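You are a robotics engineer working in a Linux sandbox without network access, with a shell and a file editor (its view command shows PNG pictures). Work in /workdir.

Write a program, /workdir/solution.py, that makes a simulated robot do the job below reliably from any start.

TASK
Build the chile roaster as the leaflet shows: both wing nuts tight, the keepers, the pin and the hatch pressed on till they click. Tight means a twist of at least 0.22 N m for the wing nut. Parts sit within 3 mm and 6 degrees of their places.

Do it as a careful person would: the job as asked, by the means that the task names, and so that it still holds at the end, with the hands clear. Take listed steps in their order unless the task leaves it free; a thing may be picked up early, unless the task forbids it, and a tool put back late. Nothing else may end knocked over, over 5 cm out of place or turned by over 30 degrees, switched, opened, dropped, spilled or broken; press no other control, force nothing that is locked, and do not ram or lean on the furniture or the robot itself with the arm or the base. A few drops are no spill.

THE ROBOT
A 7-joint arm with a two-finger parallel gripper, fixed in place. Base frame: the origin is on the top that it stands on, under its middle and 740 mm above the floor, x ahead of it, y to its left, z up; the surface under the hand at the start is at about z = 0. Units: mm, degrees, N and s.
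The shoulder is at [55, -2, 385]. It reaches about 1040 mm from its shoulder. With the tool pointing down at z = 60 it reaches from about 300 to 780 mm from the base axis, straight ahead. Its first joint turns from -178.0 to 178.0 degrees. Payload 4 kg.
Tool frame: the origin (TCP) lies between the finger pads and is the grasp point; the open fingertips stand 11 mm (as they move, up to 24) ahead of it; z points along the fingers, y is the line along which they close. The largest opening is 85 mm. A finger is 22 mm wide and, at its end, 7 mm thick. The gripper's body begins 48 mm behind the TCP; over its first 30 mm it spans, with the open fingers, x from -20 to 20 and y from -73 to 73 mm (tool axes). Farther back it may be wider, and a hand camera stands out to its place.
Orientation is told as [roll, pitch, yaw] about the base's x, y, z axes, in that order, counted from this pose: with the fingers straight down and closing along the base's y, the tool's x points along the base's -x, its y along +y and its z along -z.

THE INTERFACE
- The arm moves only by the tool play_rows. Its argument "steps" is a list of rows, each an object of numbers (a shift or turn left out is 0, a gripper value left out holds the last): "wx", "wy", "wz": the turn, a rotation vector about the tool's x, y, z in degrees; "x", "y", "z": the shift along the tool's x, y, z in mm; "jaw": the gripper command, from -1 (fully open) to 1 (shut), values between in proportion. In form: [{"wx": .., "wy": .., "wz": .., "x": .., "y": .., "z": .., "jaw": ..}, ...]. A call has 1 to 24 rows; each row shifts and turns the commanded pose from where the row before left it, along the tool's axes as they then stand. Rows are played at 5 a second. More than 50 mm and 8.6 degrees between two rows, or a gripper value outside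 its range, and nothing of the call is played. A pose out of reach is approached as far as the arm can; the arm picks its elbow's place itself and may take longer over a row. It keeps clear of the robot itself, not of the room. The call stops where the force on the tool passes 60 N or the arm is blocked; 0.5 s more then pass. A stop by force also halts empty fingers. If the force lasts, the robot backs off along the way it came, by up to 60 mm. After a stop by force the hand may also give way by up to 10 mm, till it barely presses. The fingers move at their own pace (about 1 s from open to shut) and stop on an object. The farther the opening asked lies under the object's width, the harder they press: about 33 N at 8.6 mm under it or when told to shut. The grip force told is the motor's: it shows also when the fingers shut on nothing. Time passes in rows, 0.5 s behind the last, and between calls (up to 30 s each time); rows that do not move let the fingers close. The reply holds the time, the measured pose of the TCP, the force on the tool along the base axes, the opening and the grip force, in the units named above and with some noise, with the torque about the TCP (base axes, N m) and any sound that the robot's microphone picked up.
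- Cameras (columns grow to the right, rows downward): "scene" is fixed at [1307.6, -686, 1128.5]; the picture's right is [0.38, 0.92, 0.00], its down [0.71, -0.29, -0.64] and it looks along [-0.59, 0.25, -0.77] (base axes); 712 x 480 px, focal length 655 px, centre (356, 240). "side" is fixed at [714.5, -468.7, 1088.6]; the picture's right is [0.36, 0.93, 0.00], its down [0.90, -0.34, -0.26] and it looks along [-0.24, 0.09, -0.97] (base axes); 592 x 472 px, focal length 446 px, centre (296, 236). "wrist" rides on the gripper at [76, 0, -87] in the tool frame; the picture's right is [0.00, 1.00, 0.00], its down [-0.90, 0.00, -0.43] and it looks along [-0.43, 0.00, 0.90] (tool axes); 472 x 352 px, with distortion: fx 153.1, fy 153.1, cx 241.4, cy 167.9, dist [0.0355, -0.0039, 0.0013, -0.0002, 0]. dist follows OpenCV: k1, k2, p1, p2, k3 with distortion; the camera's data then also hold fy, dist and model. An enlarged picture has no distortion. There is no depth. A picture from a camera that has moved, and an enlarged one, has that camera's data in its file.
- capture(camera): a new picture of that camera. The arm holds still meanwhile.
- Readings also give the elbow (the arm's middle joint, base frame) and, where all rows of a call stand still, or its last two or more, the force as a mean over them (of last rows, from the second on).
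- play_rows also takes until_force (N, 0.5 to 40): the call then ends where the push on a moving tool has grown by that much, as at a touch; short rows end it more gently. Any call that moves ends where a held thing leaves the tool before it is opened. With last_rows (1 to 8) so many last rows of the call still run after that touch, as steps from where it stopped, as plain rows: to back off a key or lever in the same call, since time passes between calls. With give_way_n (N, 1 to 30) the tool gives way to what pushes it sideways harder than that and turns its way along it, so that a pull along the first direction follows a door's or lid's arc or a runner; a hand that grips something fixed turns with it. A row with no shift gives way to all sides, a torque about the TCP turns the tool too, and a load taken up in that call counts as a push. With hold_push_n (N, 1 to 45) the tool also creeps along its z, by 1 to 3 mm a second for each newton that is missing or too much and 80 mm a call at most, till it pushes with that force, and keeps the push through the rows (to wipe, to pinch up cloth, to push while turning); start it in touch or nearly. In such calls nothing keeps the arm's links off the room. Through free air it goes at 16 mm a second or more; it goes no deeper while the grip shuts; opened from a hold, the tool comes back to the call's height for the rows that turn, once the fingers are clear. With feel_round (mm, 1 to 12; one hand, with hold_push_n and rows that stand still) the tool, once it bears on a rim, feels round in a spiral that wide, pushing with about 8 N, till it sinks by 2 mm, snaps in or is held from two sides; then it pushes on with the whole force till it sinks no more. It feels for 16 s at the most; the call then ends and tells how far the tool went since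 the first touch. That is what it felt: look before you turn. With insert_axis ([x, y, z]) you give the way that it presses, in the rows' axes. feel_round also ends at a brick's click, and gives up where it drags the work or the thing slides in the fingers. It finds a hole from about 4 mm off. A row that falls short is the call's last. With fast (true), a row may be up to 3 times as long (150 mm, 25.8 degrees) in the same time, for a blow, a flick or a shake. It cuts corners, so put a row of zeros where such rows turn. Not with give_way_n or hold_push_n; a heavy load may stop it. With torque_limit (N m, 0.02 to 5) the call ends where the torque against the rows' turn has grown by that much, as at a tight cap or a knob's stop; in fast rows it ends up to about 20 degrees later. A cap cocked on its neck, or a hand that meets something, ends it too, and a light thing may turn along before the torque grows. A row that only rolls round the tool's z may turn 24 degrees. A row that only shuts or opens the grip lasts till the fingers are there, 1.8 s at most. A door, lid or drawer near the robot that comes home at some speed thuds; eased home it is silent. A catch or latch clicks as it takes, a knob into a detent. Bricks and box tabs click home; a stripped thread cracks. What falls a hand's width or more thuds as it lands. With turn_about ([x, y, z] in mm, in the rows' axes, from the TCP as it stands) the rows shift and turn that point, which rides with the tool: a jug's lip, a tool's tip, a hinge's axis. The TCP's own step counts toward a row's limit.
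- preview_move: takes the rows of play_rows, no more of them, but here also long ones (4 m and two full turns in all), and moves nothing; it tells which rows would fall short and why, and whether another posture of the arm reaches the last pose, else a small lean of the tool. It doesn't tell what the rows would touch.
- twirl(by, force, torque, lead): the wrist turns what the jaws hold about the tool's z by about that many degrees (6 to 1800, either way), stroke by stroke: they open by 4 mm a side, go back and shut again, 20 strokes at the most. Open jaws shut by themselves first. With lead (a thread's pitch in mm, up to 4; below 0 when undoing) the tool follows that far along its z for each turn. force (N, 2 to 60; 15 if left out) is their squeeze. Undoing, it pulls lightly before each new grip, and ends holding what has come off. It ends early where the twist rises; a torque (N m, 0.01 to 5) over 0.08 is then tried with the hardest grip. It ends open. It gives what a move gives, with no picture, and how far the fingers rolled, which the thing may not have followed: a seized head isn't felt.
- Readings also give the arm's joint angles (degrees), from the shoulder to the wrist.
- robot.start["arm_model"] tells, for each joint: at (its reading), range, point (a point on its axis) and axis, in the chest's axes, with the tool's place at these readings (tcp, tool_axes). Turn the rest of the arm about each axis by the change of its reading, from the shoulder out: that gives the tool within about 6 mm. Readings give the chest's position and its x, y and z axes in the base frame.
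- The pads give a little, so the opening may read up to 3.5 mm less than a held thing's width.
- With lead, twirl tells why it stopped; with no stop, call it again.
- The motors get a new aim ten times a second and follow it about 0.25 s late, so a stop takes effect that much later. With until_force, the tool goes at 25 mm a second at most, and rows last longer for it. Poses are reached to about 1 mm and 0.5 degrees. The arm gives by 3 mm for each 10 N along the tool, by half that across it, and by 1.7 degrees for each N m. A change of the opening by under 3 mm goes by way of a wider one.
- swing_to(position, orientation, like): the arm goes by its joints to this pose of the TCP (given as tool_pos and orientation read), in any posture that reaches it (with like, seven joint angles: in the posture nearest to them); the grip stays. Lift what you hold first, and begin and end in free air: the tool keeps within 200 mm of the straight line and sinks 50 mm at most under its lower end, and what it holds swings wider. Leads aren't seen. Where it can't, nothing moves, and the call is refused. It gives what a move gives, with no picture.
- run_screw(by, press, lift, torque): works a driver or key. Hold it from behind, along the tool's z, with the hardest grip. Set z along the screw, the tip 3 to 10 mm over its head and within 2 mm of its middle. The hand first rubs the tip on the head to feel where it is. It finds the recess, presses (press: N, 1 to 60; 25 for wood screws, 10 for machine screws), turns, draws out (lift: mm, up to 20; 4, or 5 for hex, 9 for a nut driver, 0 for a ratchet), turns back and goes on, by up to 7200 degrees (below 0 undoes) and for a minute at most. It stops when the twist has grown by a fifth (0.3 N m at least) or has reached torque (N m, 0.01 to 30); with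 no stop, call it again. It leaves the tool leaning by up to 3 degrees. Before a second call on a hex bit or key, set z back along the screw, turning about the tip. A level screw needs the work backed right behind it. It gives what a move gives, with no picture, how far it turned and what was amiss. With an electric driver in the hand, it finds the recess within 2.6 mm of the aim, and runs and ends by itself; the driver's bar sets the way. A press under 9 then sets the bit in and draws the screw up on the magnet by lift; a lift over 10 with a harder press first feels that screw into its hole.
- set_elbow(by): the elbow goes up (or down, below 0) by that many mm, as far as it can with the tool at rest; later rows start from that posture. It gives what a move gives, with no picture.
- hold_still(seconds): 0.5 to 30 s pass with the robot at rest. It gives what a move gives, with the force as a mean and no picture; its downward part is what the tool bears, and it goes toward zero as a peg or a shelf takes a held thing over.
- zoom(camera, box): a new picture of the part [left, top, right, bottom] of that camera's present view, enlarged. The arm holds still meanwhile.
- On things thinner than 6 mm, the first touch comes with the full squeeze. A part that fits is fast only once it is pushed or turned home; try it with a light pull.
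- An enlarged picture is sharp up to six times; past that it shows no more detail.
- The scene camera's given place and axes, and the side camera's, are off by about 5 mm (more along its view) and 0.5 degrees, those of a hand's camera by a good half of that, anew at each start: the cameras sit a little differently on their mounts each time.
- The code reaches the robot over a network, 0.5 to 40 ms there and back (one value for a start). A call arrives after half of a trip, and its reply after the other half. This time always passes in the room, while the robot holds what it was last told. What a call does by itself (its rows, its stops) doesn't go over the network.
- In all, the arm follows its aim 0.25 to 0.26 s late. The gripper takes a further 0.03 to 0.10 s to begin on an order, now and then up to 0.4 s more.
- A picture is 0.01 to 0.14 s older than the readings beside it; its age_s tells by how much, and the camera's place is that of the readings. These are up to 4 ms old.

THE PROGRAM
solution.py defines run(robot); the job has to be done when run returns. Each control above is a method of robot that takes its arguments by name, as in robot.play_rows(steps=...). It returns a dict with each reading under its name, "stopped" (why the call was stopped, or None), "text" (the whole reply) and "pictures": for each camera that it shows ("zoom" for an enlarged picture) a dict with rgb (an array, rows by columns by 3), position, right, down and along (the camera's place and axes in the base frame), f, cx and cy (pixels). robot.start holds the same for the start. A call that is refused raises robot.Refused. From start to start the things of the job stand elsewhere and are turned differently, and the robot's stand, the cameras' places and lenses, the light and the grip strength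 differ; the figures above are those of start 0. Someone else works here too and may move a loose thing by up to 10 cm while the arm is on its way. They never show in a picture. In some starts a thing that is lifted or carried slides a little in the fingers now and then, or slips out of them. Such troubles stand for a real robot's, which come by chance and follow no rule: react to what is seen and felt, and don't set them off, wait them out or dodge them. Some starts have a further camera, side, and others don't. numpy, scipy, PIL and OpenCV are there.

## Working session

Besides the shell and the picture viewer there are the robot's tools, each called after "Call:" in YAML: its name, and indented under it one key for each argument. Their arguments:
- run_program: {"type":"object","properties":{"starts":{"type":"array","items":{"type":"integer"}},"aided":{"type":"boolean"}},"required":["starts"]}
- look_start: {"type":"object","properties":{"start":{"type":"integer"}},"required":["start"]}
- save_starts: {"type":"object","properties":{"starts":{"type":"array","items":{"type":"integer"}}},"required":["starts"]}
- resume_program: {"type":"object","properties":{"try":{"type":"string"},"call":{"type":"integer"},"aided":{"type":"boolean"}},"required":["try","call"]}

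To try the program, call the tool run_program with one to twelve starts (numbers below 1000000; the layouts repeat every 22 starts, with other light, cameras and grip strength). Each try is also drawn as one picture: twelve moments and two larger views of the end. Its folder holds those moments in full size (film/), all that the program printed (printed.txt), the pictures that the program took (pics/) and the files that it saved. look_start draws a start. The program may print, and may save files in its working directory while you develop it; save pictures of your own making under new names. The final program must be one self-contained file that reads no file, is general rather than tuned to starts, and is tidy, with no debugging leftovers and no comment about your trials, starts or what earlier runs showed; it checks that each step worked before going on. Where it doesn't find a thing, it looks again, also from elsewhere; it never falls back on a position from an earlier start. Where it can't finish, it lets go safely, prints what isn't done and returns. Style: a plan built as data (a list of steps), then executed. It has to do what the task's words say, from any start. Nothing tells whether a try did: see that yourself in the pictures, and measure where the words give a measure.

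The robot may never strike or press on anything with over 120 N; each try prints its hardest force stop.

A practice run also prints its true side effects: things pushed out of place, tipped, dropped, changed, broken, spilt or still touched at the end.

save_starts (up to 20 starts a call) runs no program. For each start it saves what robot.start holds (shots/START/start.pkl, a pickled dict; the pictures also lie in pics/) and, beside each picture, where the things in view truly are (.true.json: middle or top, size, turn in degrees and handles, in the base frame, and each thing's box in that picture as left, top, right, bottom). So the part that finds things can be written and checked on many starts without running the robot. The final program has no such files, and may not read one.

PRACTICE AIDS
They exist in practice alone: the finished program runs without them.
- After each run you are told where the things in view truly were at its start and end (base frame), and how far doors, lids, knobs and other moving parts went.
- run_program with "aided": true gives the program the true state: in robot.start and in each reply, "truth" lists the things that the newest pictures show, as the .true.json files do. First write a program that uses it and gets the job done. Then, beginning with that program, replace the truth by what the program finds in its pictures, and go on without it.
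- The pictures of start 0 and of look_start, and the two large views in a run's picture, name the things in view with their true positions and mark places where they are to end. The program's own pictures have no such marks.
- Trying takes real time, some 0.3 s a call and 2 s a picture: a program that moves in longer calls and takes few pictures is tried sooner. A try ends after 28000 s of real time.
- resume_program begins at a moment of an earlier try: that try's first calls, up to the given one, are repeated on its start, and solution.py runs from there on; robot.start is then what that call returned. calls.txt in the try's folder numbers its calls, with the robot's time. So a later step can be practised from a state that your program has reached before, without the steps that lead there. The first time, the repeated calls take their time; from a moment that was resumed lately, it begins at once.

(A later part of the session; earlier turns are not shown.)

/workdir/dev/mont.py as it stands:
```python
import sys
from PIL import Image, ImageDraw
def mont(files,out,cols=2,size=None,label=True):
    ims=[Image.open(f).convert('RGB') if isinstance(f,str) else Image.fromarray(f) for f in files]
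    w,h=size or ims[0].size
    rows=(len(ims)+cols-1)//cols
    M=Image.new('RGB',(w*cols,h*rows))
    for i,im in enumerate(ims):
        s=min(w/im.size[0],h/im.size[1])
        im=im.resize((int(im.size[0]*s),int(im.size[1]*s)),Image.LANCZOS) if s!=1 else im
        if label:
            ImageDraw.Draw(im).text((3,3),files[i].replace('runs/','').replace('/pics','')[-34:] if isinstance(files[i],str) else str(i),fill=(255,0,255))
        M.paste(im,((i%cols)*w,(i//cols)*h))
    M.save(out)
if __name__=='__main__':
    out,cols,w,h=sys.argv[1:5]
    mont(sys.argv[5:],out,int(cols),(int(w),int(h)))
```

View /tmp/a.png

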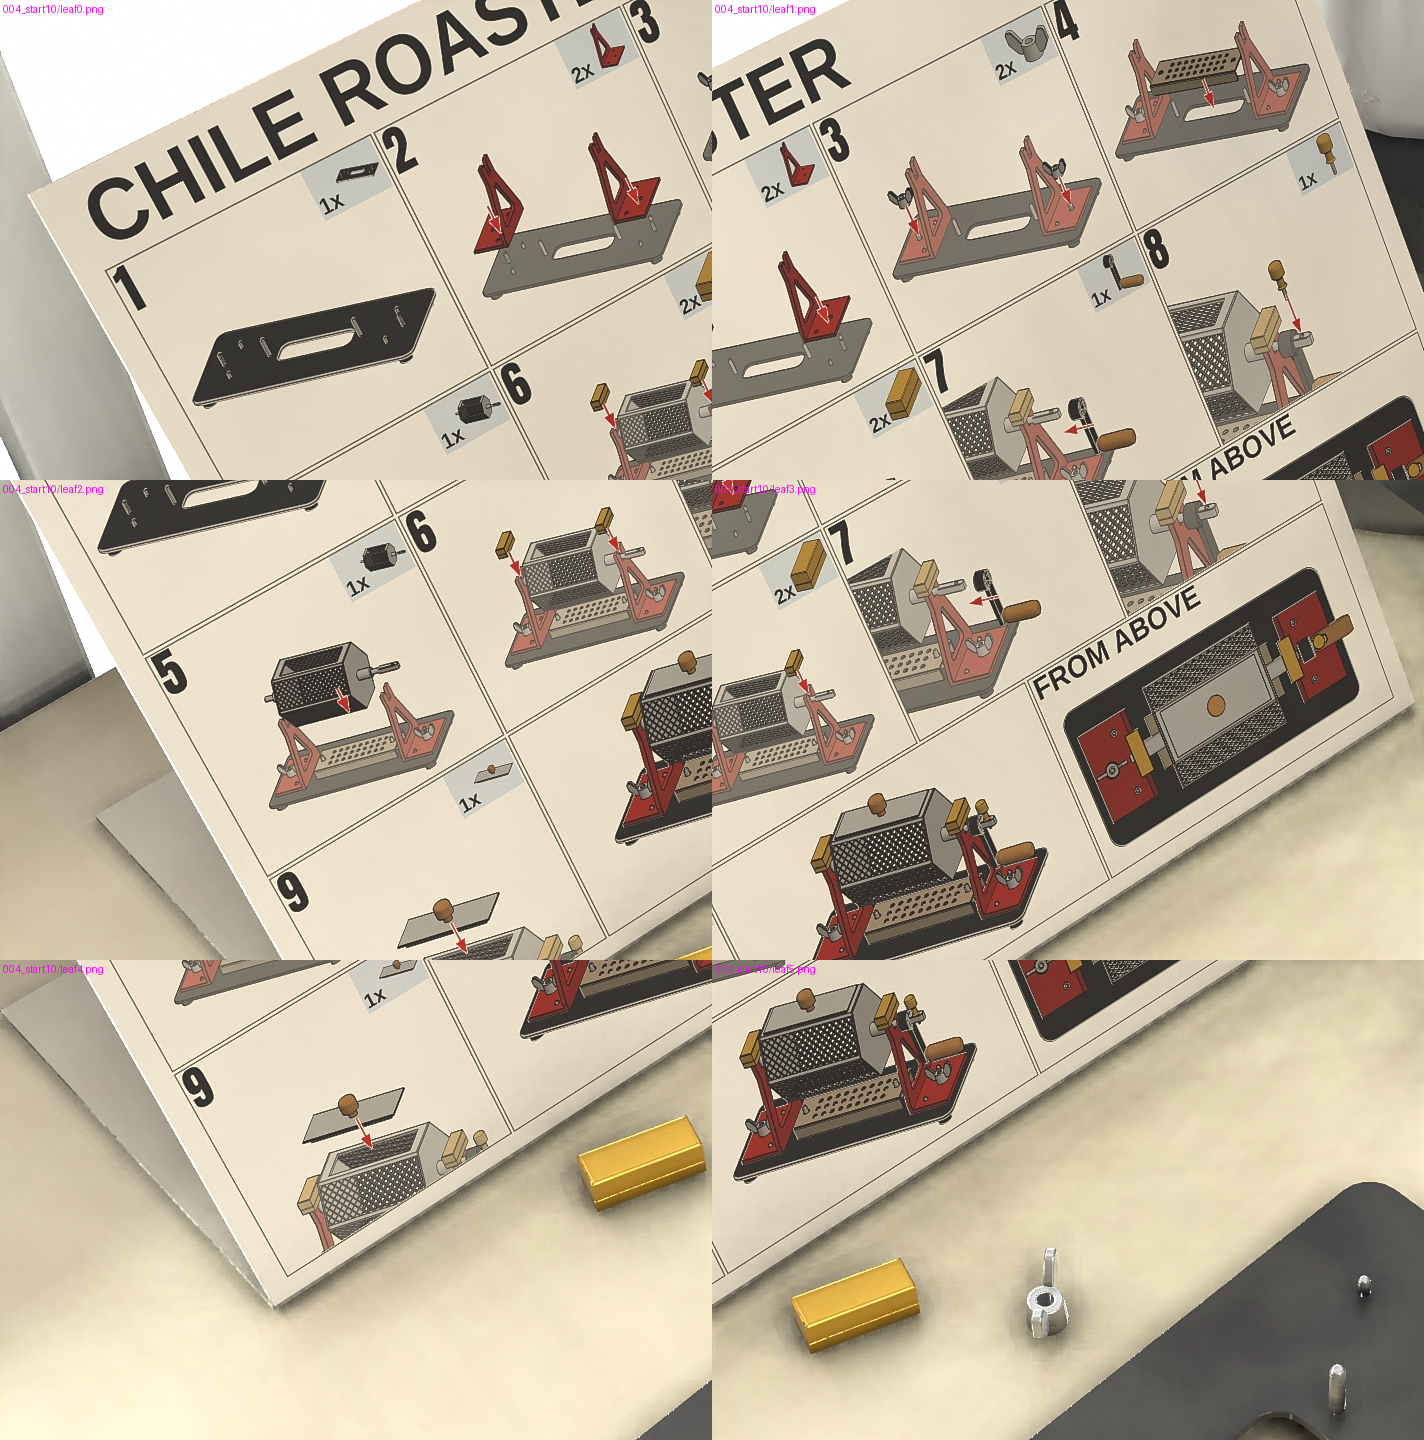

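View /tmp/b.png

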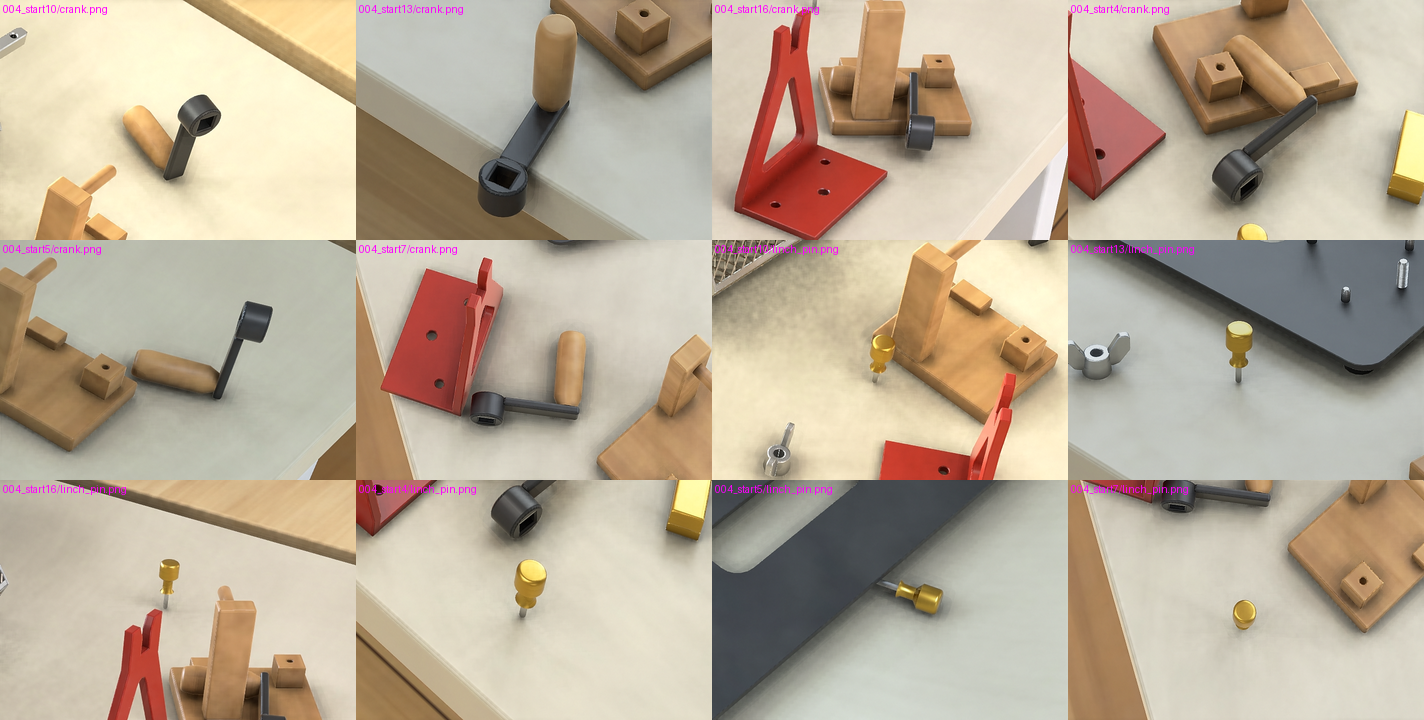

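```bash
cd /workdir
cat > dev/lib0.py <<'EOF'
import numpy as np, pickle
from scipy.spatial.transform import Rotation as Rot
R0=np.diag([-1.,1,-1])
def R_of(o): return Rot.from_euler('xyz',o,degrees=True).as_matrix()@R0
def o_of(R): return Rot.from_matrix(R@R0).as_euler('xyz',degrees=True)
def rv(v): return Rot.from_rotvec(np.radians(v)).as_matrix()
def proj(p,X):
    d=np.array(X,float)-p['position']
    x=(d@p['right'])/(d@p['along']); y=(d@p['down'])/(d@p['along'])
    if 'dist' in p:
        k1,k2,p1,p2,k3=p['dist']; r2=x*x+y*y; s=1+k1*r2+k2*r2*r2
        x,y=x*s+2*p1*x*y+p2*(r2+2*x*x), y*s+p1*(r2+2*y*y)+2*p2*x*y
    return np.stack([p['cx']+p['f']*x,p['cy']+p['f']*y],-1)
class Arm:
    def __init__(s,robot):
        s.r=robot; s.last=robot.start; s.shots=[]
    def pose(s): return R_of(s.last['orientation']),np.array(s.last['tool_pos'],float)
    def rows(s,R1,p1,v=45,w=8):
        R,p=s.pose()
        dr=Rot.from_matrix(R.T@R1).as_rotvec(degrees=True)
        n=max(1,int(np.ceil(max(np.linalg.norm(p1-p)/v,np.linalg.norm(dr)/w))))
        out=[]
        for i in range(n):
            Ri=R@rv(dr*i/n); d=Ri.T@(p1-p)/n
            out.append(dict(x=d[0],y=d[1],z=d[2],wx=dr[0]/n,wy=dr[1]/n,wz=dr[2]/n))
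        return [{k:float(v) for k,v in r.items()} for r in out]
    def go(s,R1,p1,v=45,w=8,**kw):
        p1=np.array(p1,float)
        rows=s.rows(R1,p1,v,w)
        for i in range(0,len(rows),24):
            s.last=s.r.play_rows(steps=rows[i:i+24],**kw)
            if s.last['stopped']: print('STOP',s.last['stopped']); break
        R,p=s.pose()
        return p-p1,Rot.from_matrix(R@R1.T).as_rotvec(degrees=True)
EOF
cat > solution.py <<'EOF'
import sys,time; sys.path.insert(0,'/workdir/dev')
from lib0 import *
def run(robot):
    a=Arm(robot)
    t=time.time()
    print(a.go(R0,[350,-330,300])); print(a.last['text'], list(a.last), list(a.last.get('pictures',{})), time.time()-t)
    t=time.time()
    print(a.go(rv([0,0,60])@R0,[450,-300,250]),a.last['joint angles'],a.last['time'], time.time()-t)
    r=robot.hold_still(seconds=0.5); print(r['text'])
    t=time.time()
    r=robot.capture(camera='wrist'); print(r['text'],list(r),time.time()-t, {k:v for k,v in r['pictures']['wrist'].items() if k!='rgb'})
    t=time.time()
    r=robot.zoom(camera='wrist',box=[300,20,380,80]); print(r['text'],time.time()-t, {k:v for k,v in r['pictures']['zoom'].items() if k!='rgb'})
    r=robot.zoom(camera='wrist',box=[200,130,280,190]); print({k:v for k,v in r['pictures']['zoom'].items() if k!='rgb'})
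    r=robot.preview_move(steps=[dict(wz=100),dict(wz=100),dict(wz=100),dict(x=-500)]); print(r)
    r=robot.preview_move(steps=[dict(wz=-170),dict(wz=-100)]); print(r)
    t=time.time()
    r=robot.swing_to(position=[450,-300,250],orientation=[0,0,170]); print(r['text'],time.time()-t)
    a.last=r
    sc=robot.start['pictures']['scene']
    for jaw in (-1,1):
        a.last=robot.play_rows(steps=[dict(jaw=jaw)]); print(a.last['width'],a.last['finger_force'],a.last['time'])
        for yaw in (160,70):
            print(a.go(rv([0,0,yaw])@R0,[600,-350,200]),a.last['joint angles'])
            u=proj(sc,[600,-350,270])
            robot.zoom(camera='scene',box=[int(u[0]-120),int(u[1]-80),int(u[0]+120),int(u[1]+80)])
    for jaw in (-1,-.75,-.5,-.25,0,.25,.5,.75,.9,1):
        a.last=robot.play_rows(steps=[dict(jaw=jaw)]); print(jaw,a.last['width'],a.last['finger_force'],a.last['time'])
    robot.capture(camera='wrist')
EOF
```

```text
(no output)
```

Call:
run_program:
  starts: [0]

```text
start 0: the program ran to its end; ended at 35 s after 30 calls; force stops 0; side effects: none; picture: runs/005_start0/film.png
truly, at the start (base frame, mm): roaster base middle [460.0, -285.0, 19.0], turned 0.0 degrees; roaster upright middle [697.0, -395.0, 56.0], turned 167.0 degrees; roaster upright middle [304.0, -410.0, 56.0], turned 93.0 degrees; flame spreader middle [198.0, -271.0, 8.0], turned 1.0 degrees; mesh drum middle [770.0, -159.0, 46.0], turned 13.0 degrees; crank middle [593.0, -447.0, 35.0], turned -37.0 degrees; wing nut middle [445.0, -89.0, 11.0], turned 143.0 degrees; axle keeper middle [897.0, -348.0, 9.0], turned -70.0 degrees; wing nut middle [219.0, -348.0, 11.0], turned -169.0 degrees; axle keeper middle [120.0, -374.0, 9.0], turned -82.0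 degrees; drum hatch middle [284.0, -131.0, 15.0], turned -4.0 degrees; linch pin middle [721.0, -237.0, 19.0], turned -150.0 degrees
truly, at the end (base frame, mm): roaster base middle [460.0, -285.0, 19.0], turned 0.0 degrees; roaster upright middle [697.0, -395.0, 56.0], turned 167.0 degrees; roaster upright middle [304.0, -410.0, 56.0], turned 93.0 degrees; flame spreader middle [198.0, -271.0, 8.0], turned 1.0 degrees; mesh drum middle [770.0, -159.0, 46.0], turned 13.0 degrees; crank middle [593.0, -447.0, 35.0], turned -37.0 degrees; wing nut middle [445.0, -89.0, 11.0], turned 143.0 degrees; axle keeper middle [897.0, -348.0, 9.0], turned -70.0 degrees; wing nut middle [219.0, -348.0, 11.0], turned -169.0 degrees; axle keeper middle [120.0, -374.0, 9.0], turned -82.0 degrees; drum hatch middle [284.0, -131.0, 15.0], turned -4.0 degrees; linch pin middle [721.0, -237.0, 19.0], turned -150.0 degrees; crank holder middle [805.0, -340.0, 46.0], turned 0.0 degrees; chile roaster leaflet middle [504.0, 69.0, 133.0], turned 2.0 degrees
0, 1.0, 0.0], [0.0, 0.0, 1.0]]
taken ['stopped', 'text', 'taken', 'pictures'] 1.6192686557769775 {'position': array([ 411. , -367.2,  336.1]), 'right': array([-0.866 ,  0.5001, -0.0045]), 'down': array([0.4493, 0.782 , 0.432 ]), 'along': array([ 0.2196,  0.3721, -0.9018]), 'f': 153.1, 'cx': 241.4, 'cy': 167.9, 'fy': 153.1, 'dist': array([ 0.0355, -0.0039,  0.0013, -0.0002,  0.    ]), 'model': 'radial', 'age_s': 0.054}
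6.00 times; it has an f, cx and cy of its own 0.8711800575256348 {'position': array([ 411. , -367.2,  336.1]), 'right': array([-0.866 ,  0.5001, -0.0045]), 'down': array([0.4494, 0.782 , 0.432 ]), 'along': array([ 0.2196,  0.3721, -0.9018]), 'f': 918.6, 'cx': -337.8, 'cy': 862.7, 'age_s': 0.051}
{'position': array([ 411. , -367.2,  336.1]), 'right': array([-0.866 ,  0.5001, -0.0045]), 'down': array([0.4494, 0.782 , 0.432 ]), 'along': array([ 0.2196,  0.3721, -0.9018]), 'f': 896.3, 'cx': 244.0, 'cy': 221.3, 'age_s': 0.024}
{'stopped': None, 'text': 'would fall short: row 2, 3, 4 (row 2: joint 6, 7 at its end (1 is at the shoulder); short by 1.0 mm and 49.0 degrees; another posture of the arm reaches the last pose)', 'would fall short': 'row 2, 3, 4 (row 2: joint 6, 7 at its end (1 is at the shoulder); short by 1.0 mm and 49.0 degrees; another posture of the arm reaches the last pose)', 'pictures': {}}
{'stopped': None, 'text': 'every row is in reach', 'every row is in reach': '', 'pictures': {}}
time: 11.6
tool_pos: [450.0, -300.6, 249.8]
orientation: [-0.1, -0.2, 169.9]
ft_force: [0.2, -0.2, 0.2]
wrist_torque: [0.03, 0.02, -0.02]
width: 85.0
finger_force: 0.0
joint angles: [-64.0, 41.7, -44.8, 89.3, 31.9, 62.7, 1.2]
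elbow: [174.3, -252.3, 703.0]
chest position: [-0.1, 0.1, 384.8]
chest axes: [[1.0, 0.0, 0.0], [0.0, 1.0, 0.0], [0.0, 0.0, 1.0]] 5.008007526397705
85.0 0.1 12.3
(array([ 1.4,  1.1, -0.7]), array([ 0.18799817, -0.06824   ,  0.0999999 ])) [-46.5, 61.2, -37.2, 53.4, 33.2, 74.2, -3.6]
(array([-0.5, -0.3,  2.7]), array([-0.19722311, -0.24719058, -0.29973744])) [-40.7, 57.2, -19.5, 54.5, 17.4, 70.4, -86.4]
0.0 26.6 18.4
(array([ 0. , -0.2,  0.1]), array([-0.06021439,  0.1279621 ,  0.40008706])) [-46.1, 60.9, -36.1, 53.2, 32.5, 74.2, -2.9]
(array([ 0.3,  0.8, -0.1]), array([-0.12822337, -0.05965537, -0.09991268])) [-40.3, 57.5, -19.0, 54.2, 17.0, 70.4, -86.1]
-1 85.2 0.1 26.1
-0.75 74.4 0.1 27.0
-0.5 64.3 0.0 28.0
-0.25 53.4 0.0 28.9
0 42.4 0.0 29.8
0.25 32.5 0.1 30.8
0.5 21.1 0.0 31.7
0.75 10.5 0.0 32.8
0.9 4.2 0.0 33.8
1 0.0 26.6 34.7
```

```bash
cd /workdir; d=$(ls -d runs/* | tail -1); echo $d; head -c 6000 $d/printed.txt; ls $d/pics
```

```text
runs/005_start0
(array([ 0.3, -1.3,  0.4]), array([0. , 0. , 0.1]))
time: 2.2
tool_pos: [350.3, -331.3, 300.4]
orientation: [0.0, 0.0, 0.1]
ft_force: [-0.3, 0.1, 0.2]
wrist_torque: [0.02, 0.0, -0.02]
width: 85.0
finger_force: 0.0
joint angles: [-46.9, 23.7, 2.9, 96.9, -1.4, 59.4, -129.7]
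elbow: [171.0, -130.1, 768.7]
joints allow a turn about the tool's z of: [100.0, -360.0]
chest position: [-0.1, 0.1, 384.8]
chest axes: [[1.0, 0.0, 0.0], [0.0, 1.0, 0.0], [0.0, 0.0, 1.0]] ['stopped', 'text', 'time', 'tool_pos', 'orientation', 'ft_force', 'wrist_torque', 'width', 'finger_force', 'joint angles', 'elbow', "joints allow a turn about the tool's z of", 'chest position', 'chest axes', 'pictures'] [] 1.8493621349334717
(array([ 0.6, -0.6, -0.9]), array([-0.01320274, -0.22321662,  0.09982534])) [-45.5, 34.3, -12.2, 90.4, 8.2, 56.0, -89.1] 4.4 2.106428861618042
time: 5.4
tool_pos: [450.1, -300.7, 249.3]
orientation: [-0.2, -0.1, 59.9]
ft_force: [0.5, 0.3, -0.6]
mean force: [0.08, -0.18, -0.05]
wrist_torque: [-0.01, -0.03, 0.01]
width: 85.0
finger_force: 0.1
joint angles: [-45.6, 34.2, -12.2, 90.6, 8.1, 55.8, -89.2]
elbow: [222.2, -171.8, 732.3]
chest position: [-0.1, 0.1, 384.8]
chest axes: [[1.0, 0.0, 0.0], [0.0, 1.0, 0.0], [0.0, 0.0, 1.0]]
taken ['stopped', 'text', 'taken', 'pictures'] 1.6192686557769775 {'position': array([ 411. , -367.2,  336.1]), 'right': array([-0.866 ,  0.5001, -0.0045]), 'down': array([0.4493, 0.782 , 0.432 ]), 'along': array([ 0.2196,  0.3721, -0.9018]), 'f': 153.1, 'cx': 241.4, 'cy': 167.9, 'fy': 153.1, 'dist': array([ 0.0355, -0.0039,  0.0013, -0.0002,  0.    ]), 'model': 'radial', 'age_s': 0.054}
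6.00 times; it has an f, cx and cy of its own 0.8711800575256348 {'position': array([ 411. , -367.2,  336.1]), 'right': array([-0.866 ,  0.5001, -0.0045]), 'down': array([0.4494, 0.782 , 0.432 ]), 'along': array([ 0.2196,  0.3721, -0.9018]), 'f': 918.6, 'cx': -337.8, 'cy': 862.7, 'age_s': 0.051}
{'position': array([ 411. , -367.2,  336.1]), 'right': array([-0.866 ,  0.5001, -0.0045]), 'down': array([0.4494, 0.782 , 0.432 ]), 'along': array([ 0.2196,  0.3721, -0.9018]), 'f': 896.3, 'cx': 244.0, 'cy': 221.3, 'age_s': 0.024}
{'stopped': None, 'text': 'would fall short: row 2, 3, 4 (row 2: joint 6, 7 at its end (1 is at the shoulder); short by 1.0 mm and 49.0 degrees; another posture of the arm reaches the last pose)', 'would fall short': 'row 2, 3, 4 (row 2: joint 6, 7 at its end (1 is at the shoulder); short by 1.0 mm and 49.0 degrees; another posture of the arm reaches the last pose)', 'pictures': {}}
{'stopped': None, 'text': 'every row is in reach', 'every row is in reach': '', 'pictures': {}}
time: 11.6
tool_pos: [450.0, -300.6, 249.8]
orientation: [-0.1, -0.2, 169.9]
ft_force: [0.2, -0.2, 0.2]
wrist_torque: [0.03, 0.02, -0.02]
width: 85.0
finger_force: 0.0
joint angles: [-64.0, 41.7, -44.8, 89.3, 31.9, 62.7, 1.2]
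elbow: [174.3, -252.3, 703.0]
chest position: [-0.1, 0.1, 384.8]
chest axes: [[1.0, 0.0, 0.0], [0.0, 1.0, 0.0], [0.0, 0.0, 1.0]] 5.008007526397705
85.0 0.1 12.3
(array([ 1.4,  1.1, -0.7]), array([ 0.18799817, -0.06824   ,  0.0999999 ])) [-46.5, 61.2, -37.2, 53.4, 33.2, 74.2, -3.6]
(array([-0.5, -0.3,  2.7]), array([-0.19722311, -0.24719058, -0.29973744])) [-40.7, 57.2, -19.5, 54.5, 17.4, 70.4, -86.4]
0.0 26.6 18.4
(array([ 0. , -0.2,  0.1]), array([-0.06021439,  0.1279621 ,  0.40008706])) [-46.1, 60.9, -36.1, 53.2, 32.5, 74.2, -2.9]
(array([ 0.3,  0.8, -0.1]), array([-0.12822337, -0.05965537, -0.09991268])) [-40.3, 57.5, -19.0, 54.2, 17.0, 70.4, -86.1]
-1 85.2 0.1 26.1
-0.75 74.4 0.1 27.0
-0.5 64.3 0.0 28.0
-0.25 53.4 0.0 28.9
0 42.4 0.0 29.8
0.25 32.5 0.1 30.8
0.5 21.1 0.0 31.7
0.75 10.5 0.0 32.8
0.9 4.2 0.0 33.8
1 0.0 26.6 34.7
000_scene.json
000_scene.png
000_side.json
000_side.png
000_wrist.json
000_wrist.png
005_wrist.json
005_wrist.png
006_zoom.json
006_zoom.png
007_zoom.json
007_zoom.png
014_zoom.json
014_zoom.png
017_zoom.json
017_zoom.png
020_zoom.json
020_zoom.png
023_zoom.json
023_zoom.png
035_wrist.json
035_wrist.png
```

```bash
cd /workdir; d=runs/005_start0/pics; python3 dev/mont.py /tmp/a.png 2 712 480 $d/014_zoom.png $d/017_zoom.png $d/020_zoom.png $d/023_zoom.png $d/005_wrist.png $d/035_wrist.png
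```

```text
(no output)
```

View /tmp/a.png

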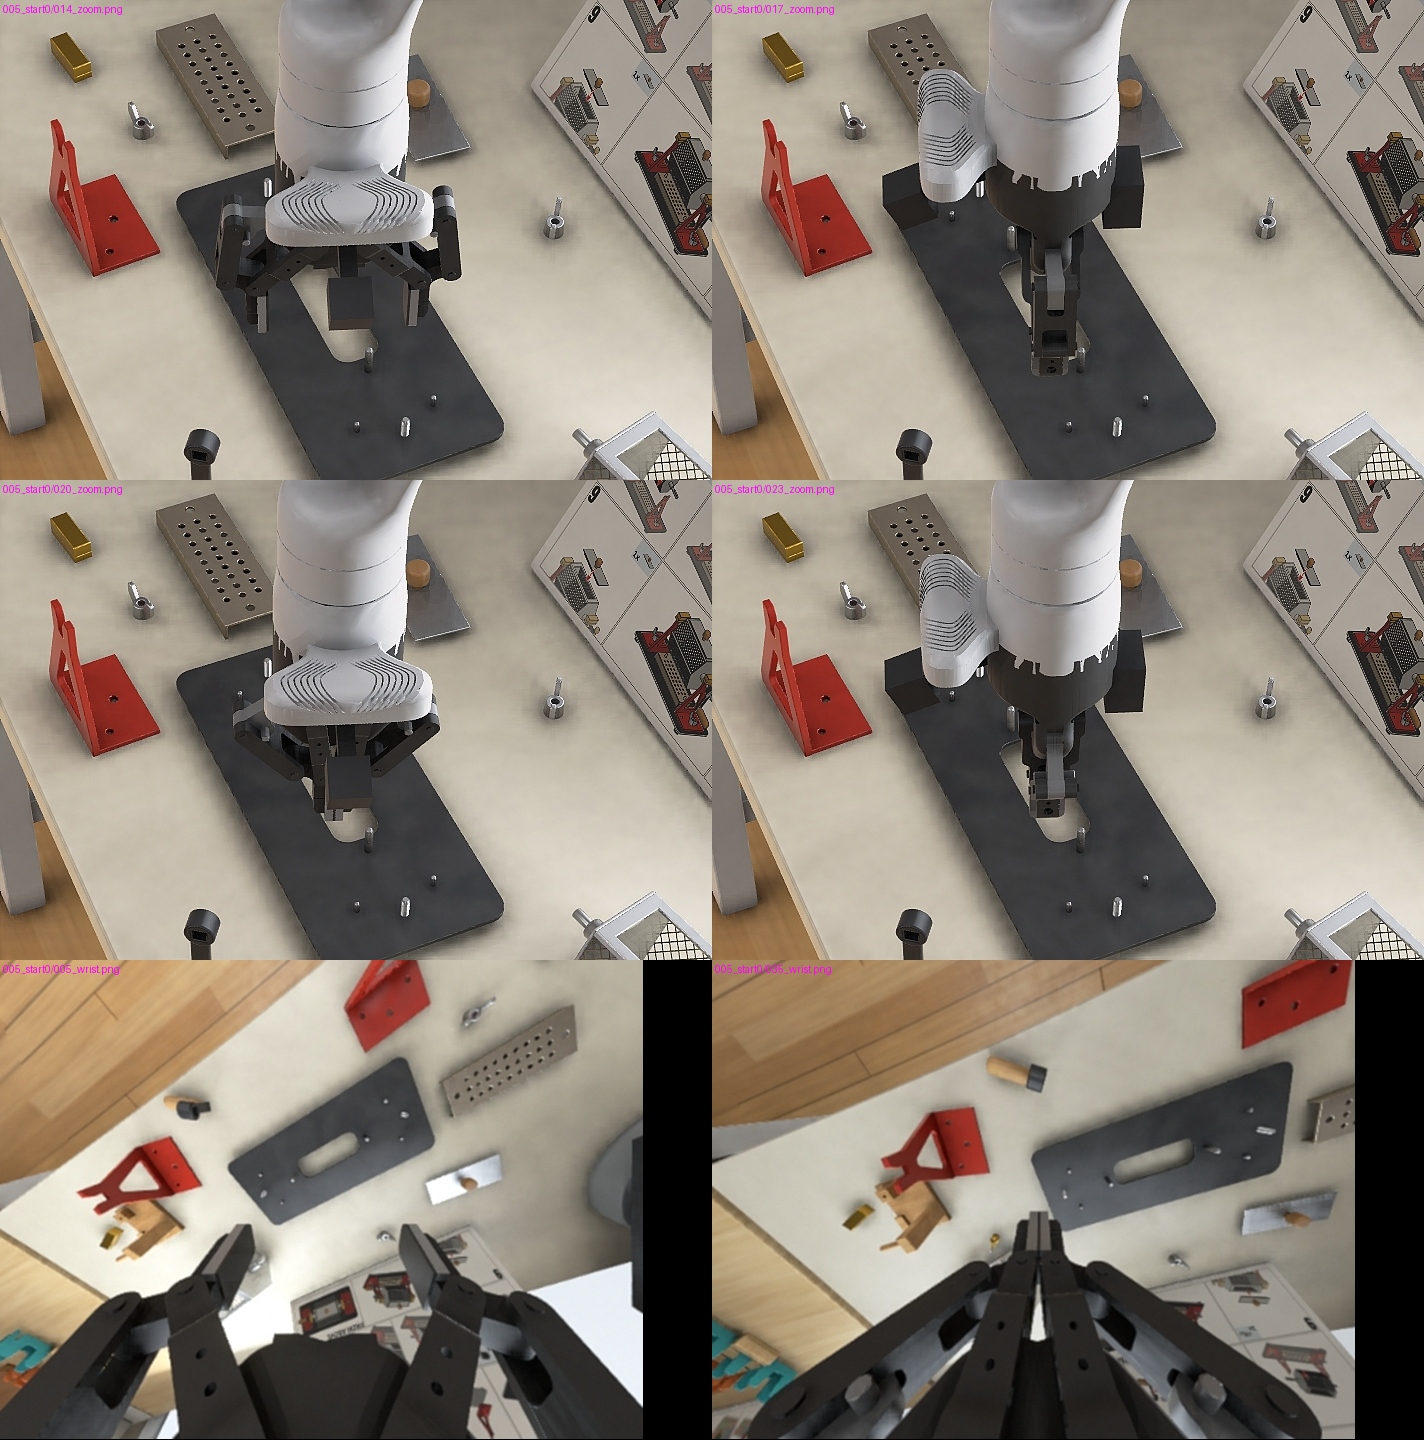

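```bash
cd /workdir; cat > solution.py <<'EOF'
import sys,time; sys.path.insert(0,'/workdir/dev')
from lib0 import *
def run(robot):
    a=Arm(robot); t0=time.time(); print('wall',t0)
    th={}
    for t in robot.start['truth']: th.setdefault(t['name'],[]).append(t)
    first=robot.start['tool_pos'][1]<0
    if first:
        T=[('upright',[304,-410,40],93),('keeper',[120,-374,9],-82),('nut',[219,-348,11],-169),('spreader',[198,-271,8],1),('hatch',[284,-131,15],-4),('baseA',[365,-285,15],0),('baseB',[555,-285,15],0),('upright',[697,-395,56],167)]
    else:
        T=[('pin',[335,517,19],116),('crank',[293,458,35],-115),('holder',[95,440,40],180),('drumA',[60,289,46],2),('drumB',[225,295,46],2),('keeper',[363,493,9],133),('nut',[402,558,11],78)]
    shots=[]
    def rel():
        R,p=a.pose(); az=np.degrees(np.arctan2(p[1],p[0]-60))
        return (o_of(R)[2]-az)%360
    def goto(yaw,p):
        R,p0=a.pose(); r0=rel(); az0=np.degrees(np.arctan2(p0[1],p0[0]-60)); az1=np.degrees(np.arctan2(p[1],p[0]-60))
        r1=(yaw-az1)%360; dy=r1-r0+az1-az0
        if abs(dy)>150: a.go(rv([0,0,dy/2])@R,(p0+p)/2)
        a.go(rv([0,0,yaw])@R0,p)
    for name,c,yaw in T:
        c=np.array(c,float)
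        for k,(ang,off) in enumerate([(0,0),(0,1),(90,1),(180,1),(270,1)]):
            h=245.
            dirn=np.array([np.cos(np.radians(yaw+ang+8)),np.sin(np.radians(yaw+ang+8)),0])
            cam=c*[1,1,0]+dirn*off*(h-c[2])*0.92+[0,0,h]
            best=None
            for y in (yaw+ang+8+90,yaw+ang+8-90):
                R=rv([0,0,y])@R0; p=cam-R@[76,0,-87]
                r=np.hypot(p[0]-60,p[1]); az=np.degrees(np.arctan2(p[1],p[0]-60)); rl=(y-az)%360
                ok=270<r<700 and 15<rl<345
                if p[0]>200 and (p[1]>-130 if first else p[1]<200): ok=False
                if ok and (best is None or abs(rl-rel())<best[0]): best=(abs(rl-rel()),y,p)
            if best is None: continue
            goto(best[1],best[2])
            a.last=robot.hold_still(seconds=0.5)
            R,p=a.pose()
            w=dict(robot.start['pictures']['wrist']); Rs=R_of(robot.start['orientation']); ps=np.array(robot.start['tool_pos'])
            w['position']=p+R@Rs.T@(w['position']-ps)
            for kk in('right','down','along'): w[kk]=R@Rs.T@w[kk]
            u=proj(w,c); hw=39 if name in('pin','nut','keeper','crank') else 58 if name in ('hatch',) else 72
            hh=hw*352/472
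            u=np.clip(u,[hw,hh],[472-hw,352-hh])
            r=robot.zoom(camera='wrist',box=[int(u[0]-hw),int(u[1]-hh),int(u[0]+hw),int(u[1]+hh)])
            pic=r['pictures']['zoom']; pic.update(name=name,k=k,R=R,p=p,c=c,yaw=yaw); shots.append(pic)
    sc=robot.start['pictures']['scene']
    a.go(a.pose()[0],[500,-100 if first else 200,450])
    for cam in('scene','side'):
        sc=robot.start['pictures'][cam]; H,W=sc['rgb'].shape[:2]
        for name,c,yaw in T:
            hw,hh=W/12,H/12; u=np.clip(proj(sc,c),[hw,hh],[W-hw,H-hh])
            r=robot.zoom(camera=cam,box=[int(u[0]-hw),int(u[1]-hh),int(u[0]+hw),int(u[1]+hh)])
            pic=r['pictures']['zoom']; pic.update(name=name,k=cam,c=np.array(c,float),yaw=yaw); shots.append(pic)
    pickle.dump(shots,open('shots.pkl','wb')); print('wall',time.time(),time.time()-t0,len(shots))
EOF
```

```text
(no output)
```

Call:
run_program:
  starts: [0,1]
  aided: true

```text
start 0: the program ran to its end; ended at 119 s after 101 calls; force stops 0; side effects: none; picture: runs/006_start0/film.png
truly, at the start (base frame, mm): roaster base middle [460.0, -285.0, 19.0], turned 0.0 degrees; roaster upright middle [697.0, -395.0, 56.0], turned 167.0 degrees; roaster upright middle [304.0, -410.0, 56.0], turned 93.0 degrees; flame spreader middle [198.0, -271.0, 8.0], turned 1.0 degrees; mesh drum middle [770.0, -159.0, 46.0], turned 13.0 degrees; crank middle [593.0, -447.0, 35.0], turned -37.0 degrees; wing nut middle [445.0, -89.0, 11.0], turned 143.0 degrees; axle keeper middle [897.0, -348.0, 9.0], turned -70.0 degrees; wing nut middle [219.0, -348.0, 11.0], turned -169.0 degrees; axle keeper middle [120.0, -374.0, 9.0], turned -82.0 degrees; drum hatch middle [284.0, -131.0, 15.0], turned -4.0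 degrees; linch pin middle [721.0, -237.0, 19.0], turned -150.0 degrees
truly, at the end (base frame, mm): roaster base middle [460.0, -285.0, 19.0], turned 0.0 degrees; roaster upright middle [697.0, -395.0, 56.0], turned 167.0 degrees; roaster upright middle [304.0, -410.0, 56.0], turned 93.0 degrees; flame spreader middle [198.0, -271.0, 8.0], turned 1.0 degrees; mesh drum middle [770.0, -159.0, 46.0], turned 13.0 degrees; crank middle [593.0, -447.0, 35.0], turned -37.0 degrees; wing nut middle [445.0, -89.0, 11.0], turned 143.0 degrees; axle keeper middle [897.0, -348.0, 9.0], turned -70.0 degrees; wing nut middle [219.0, -348.0, 11.0], turned -169.0 degrees; axle keeper middle [120.0, -374.0, 9.0], turned -82.0 degrees; drum hatch middle [284.0, -131.0, 15.0], turned -4.0 degrees; linch pin middle [721.0, -237.0, 19.0], turned -150.0 degrees; chile roaster leaflet middle [504.0, 69.0, 133.0], turned 2.0 degrees
wall 1797877594.8189201
wall 1797877783.8309839 189.01206493377686 43

start 1: the program ran to its end; ended at 112 s after 98 calls; force stops 0; side effects: none; picture: runs/006_start1/film.png
truly, at the start (base frame, mm): roaster base middle [484.0, 278.0, 19.0], turned 10.0 degrees; roaster upright middle [-22.0, 427.0, 56.0], turned -172.0 degrees; roaster upright middle [452.0, 464.0, 56.0], turned -27.0 degrees; flame spreader middle [771.0, 443.0, 8.0], turned 147.0 degrees; mesh drum middle [145.0, 292.0, 46.0], turned -178.0 degrees; crank middle [293.0, 458.0, 35.0], turned -115.0 degrees; wing nut middle [402.0, 558.0, 11.0], turned 78.0 degrees; axle keeper middle [363.0, 493.0, 9.0], turned 133.0 degrees; wing nut middle [174.0, 416.0, 11.0], turned -49.0 degrees; axle keeper middle [571.0, 449.0, 9.0], turned -44.0 degrees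; drum hatch middle [725.0, 265.0, 15.0], turned 115.0 degrees; linch pin middle [335.0, 517.0, 19.0], turned 116.0 degrees; chile roaster leaflet middle [453.0, 34.0, 133.0], turned 176.0 degrees; crank holder middle [95.0, 440.0, 46.0], turned 180.0 degrees
truly, at the end (base frame, mm): roaster base middle [484.0, 278.0, 19.0], turned 10.0 degrees; roaster upright middle [-22.0, 427.0, 56.0], turned -172.0 degrees; roaster upright middle [452.0, 464.0, 56.0], turned -27.0 degrees; flame spreader middle [771.0, 443.0, 8.0], turned 147.0 degrees; mesh drum middle [145.0, 292.0, 46.0], turned -178.0 degrees; crank middle [293.0, 458.0, 35.0], turned -115.0 degrees; wing nut middle [402.0, 558.0, 11.0], turned 78.0 degrees; axle keeper middle [363.0, 493.0, 9.0], turned 133.0 degrees; wing nut middle [174.0, 416.0, 11.0], turned -49.0 degrees; axle keeper middle [571.0, 449.0, 9.0], turned -44.0 degrees; drum hatch middle [725.0, 265.0, 15.0], turned 115.0 degrees; linch pin middle [335.0, 517.0, 19.0], turned 116.0 degrees; chile roaster leaflet middle [453.0, 34.0, 133.0], turned 176.0 degrees
wall 1797877594.877958
wall 1797877774.883949 180.0059916973114 41
```

```bash
cd /workdir; cat > dev/data0.py <<'EOF'
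import pickle
S0=pickle.load(open('/workdir/runs/006_start0/shots.pkl','rb')); S1=pickle.load(open('/workdir/runs/006_start1/shots.pkl','rb'))
EOF
cd dev; python3 -c "
from data0 import *; from mont import mont
print([(i,s['name'],s['k']) for i,s in enumerate(S0)]); print([(i,s['name'],s['k']) for i,s in enumerate(S1)])
mont([s['rgb'] for s in S0[:12]],'/tmp/a.png',3,(472,352))
mont([s['rgb'] for s in S1[:12]],'/tmp/b.png',3,(472,352))
"
```

```text
[(0, 'upright', 0), (1, 'upright', 1), (2, 'upright', 2), (3, 'upright', 3), (4, 'upright', 4), (5, 'keeper', 0), (6, 'keeper', 1), (7, 'keeper', 2), (8, 'keeper', 4), (9, 'nut', 0), (10, 'nut', 1), (11, 'nut', 2), (12, 'nut', 3), (13, 'spreader', 1), (14, 'spreader', 3), (15, 'spreader', 4), (16, 'hatch', 0), (17, 'hatch', 1), (18, 'hatch', 4), (19, 'baseA', 0), (20, 'baseA', 1), (21, 'baseA', 4), (22, 'baseB', 0), (23, 'baseB', 3), (24, 'baseB', 4), (25, 'upright', 1), (26, 'upright', 4), (27, 'upright', 'scene'), (28, 'keeper', 'scene'), (29, 'nut', 'scene'), (30, 'spreader', 'scene'), (31, 'hatch', 'scene'), (32, 'baseA', 'scene'), (33, 'baseB', 'scene'), (34, 'upright', 'scene'), (35, 'upright', 'side'), (36, 'keeper', 'side'), (37, 'nut', 'side'), (38, 'spreader', 'side'), (39, 'hatch', 'side'), (40, 'baseA', 'side'), (41, 'baseB', 'side'), (42, 'upright', 'side')]
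[(0, 'pin', 0), (1, 'pin', 1), (2, 'pin', 2), (3, 'pin', 3), (4, 'crank', 0), (5, 'crank', 1), (6, 'crank', 2), (7, 'crank', 3), (8, 'crank', 4), (9, 'holder', 0), (10, 'holder', 1), (11, 'holder', 2), (12, 'holder', 3), (13, 'holder', 4), (14, 'drumA', 1), (15, 'drumA', 2), (16, 'drumA', 3), (17, 'drumB', 0), (18, 'drumB', 1), (19, 'drumB', 2), (20, 'keeper', 0), (21, 'keeper', 1), (22, 'keeper', 2), (23, 'keeper', 3), (24, 'nut', 0), (25, 'nut', 2), (26, 'nut', 3), (27, 'pin', 'scene'), (28, 'crank', 'scene'), (29, 'holder', 'scene'), (30, 'drumA', 'scene'), (31, 'drumB', 'scene'), (32, 'keeper', 'scene'), (33, 'nut', 'scene'), (34, 'pin', 'side'), (35, 'crank', 'side'), (36, 'holder', 'side'), (37, 'drumA', 'side'), (38, 'drumB', 'side'), (39, 'keeper', 'side'), (40, 'nut', 'side')]
```

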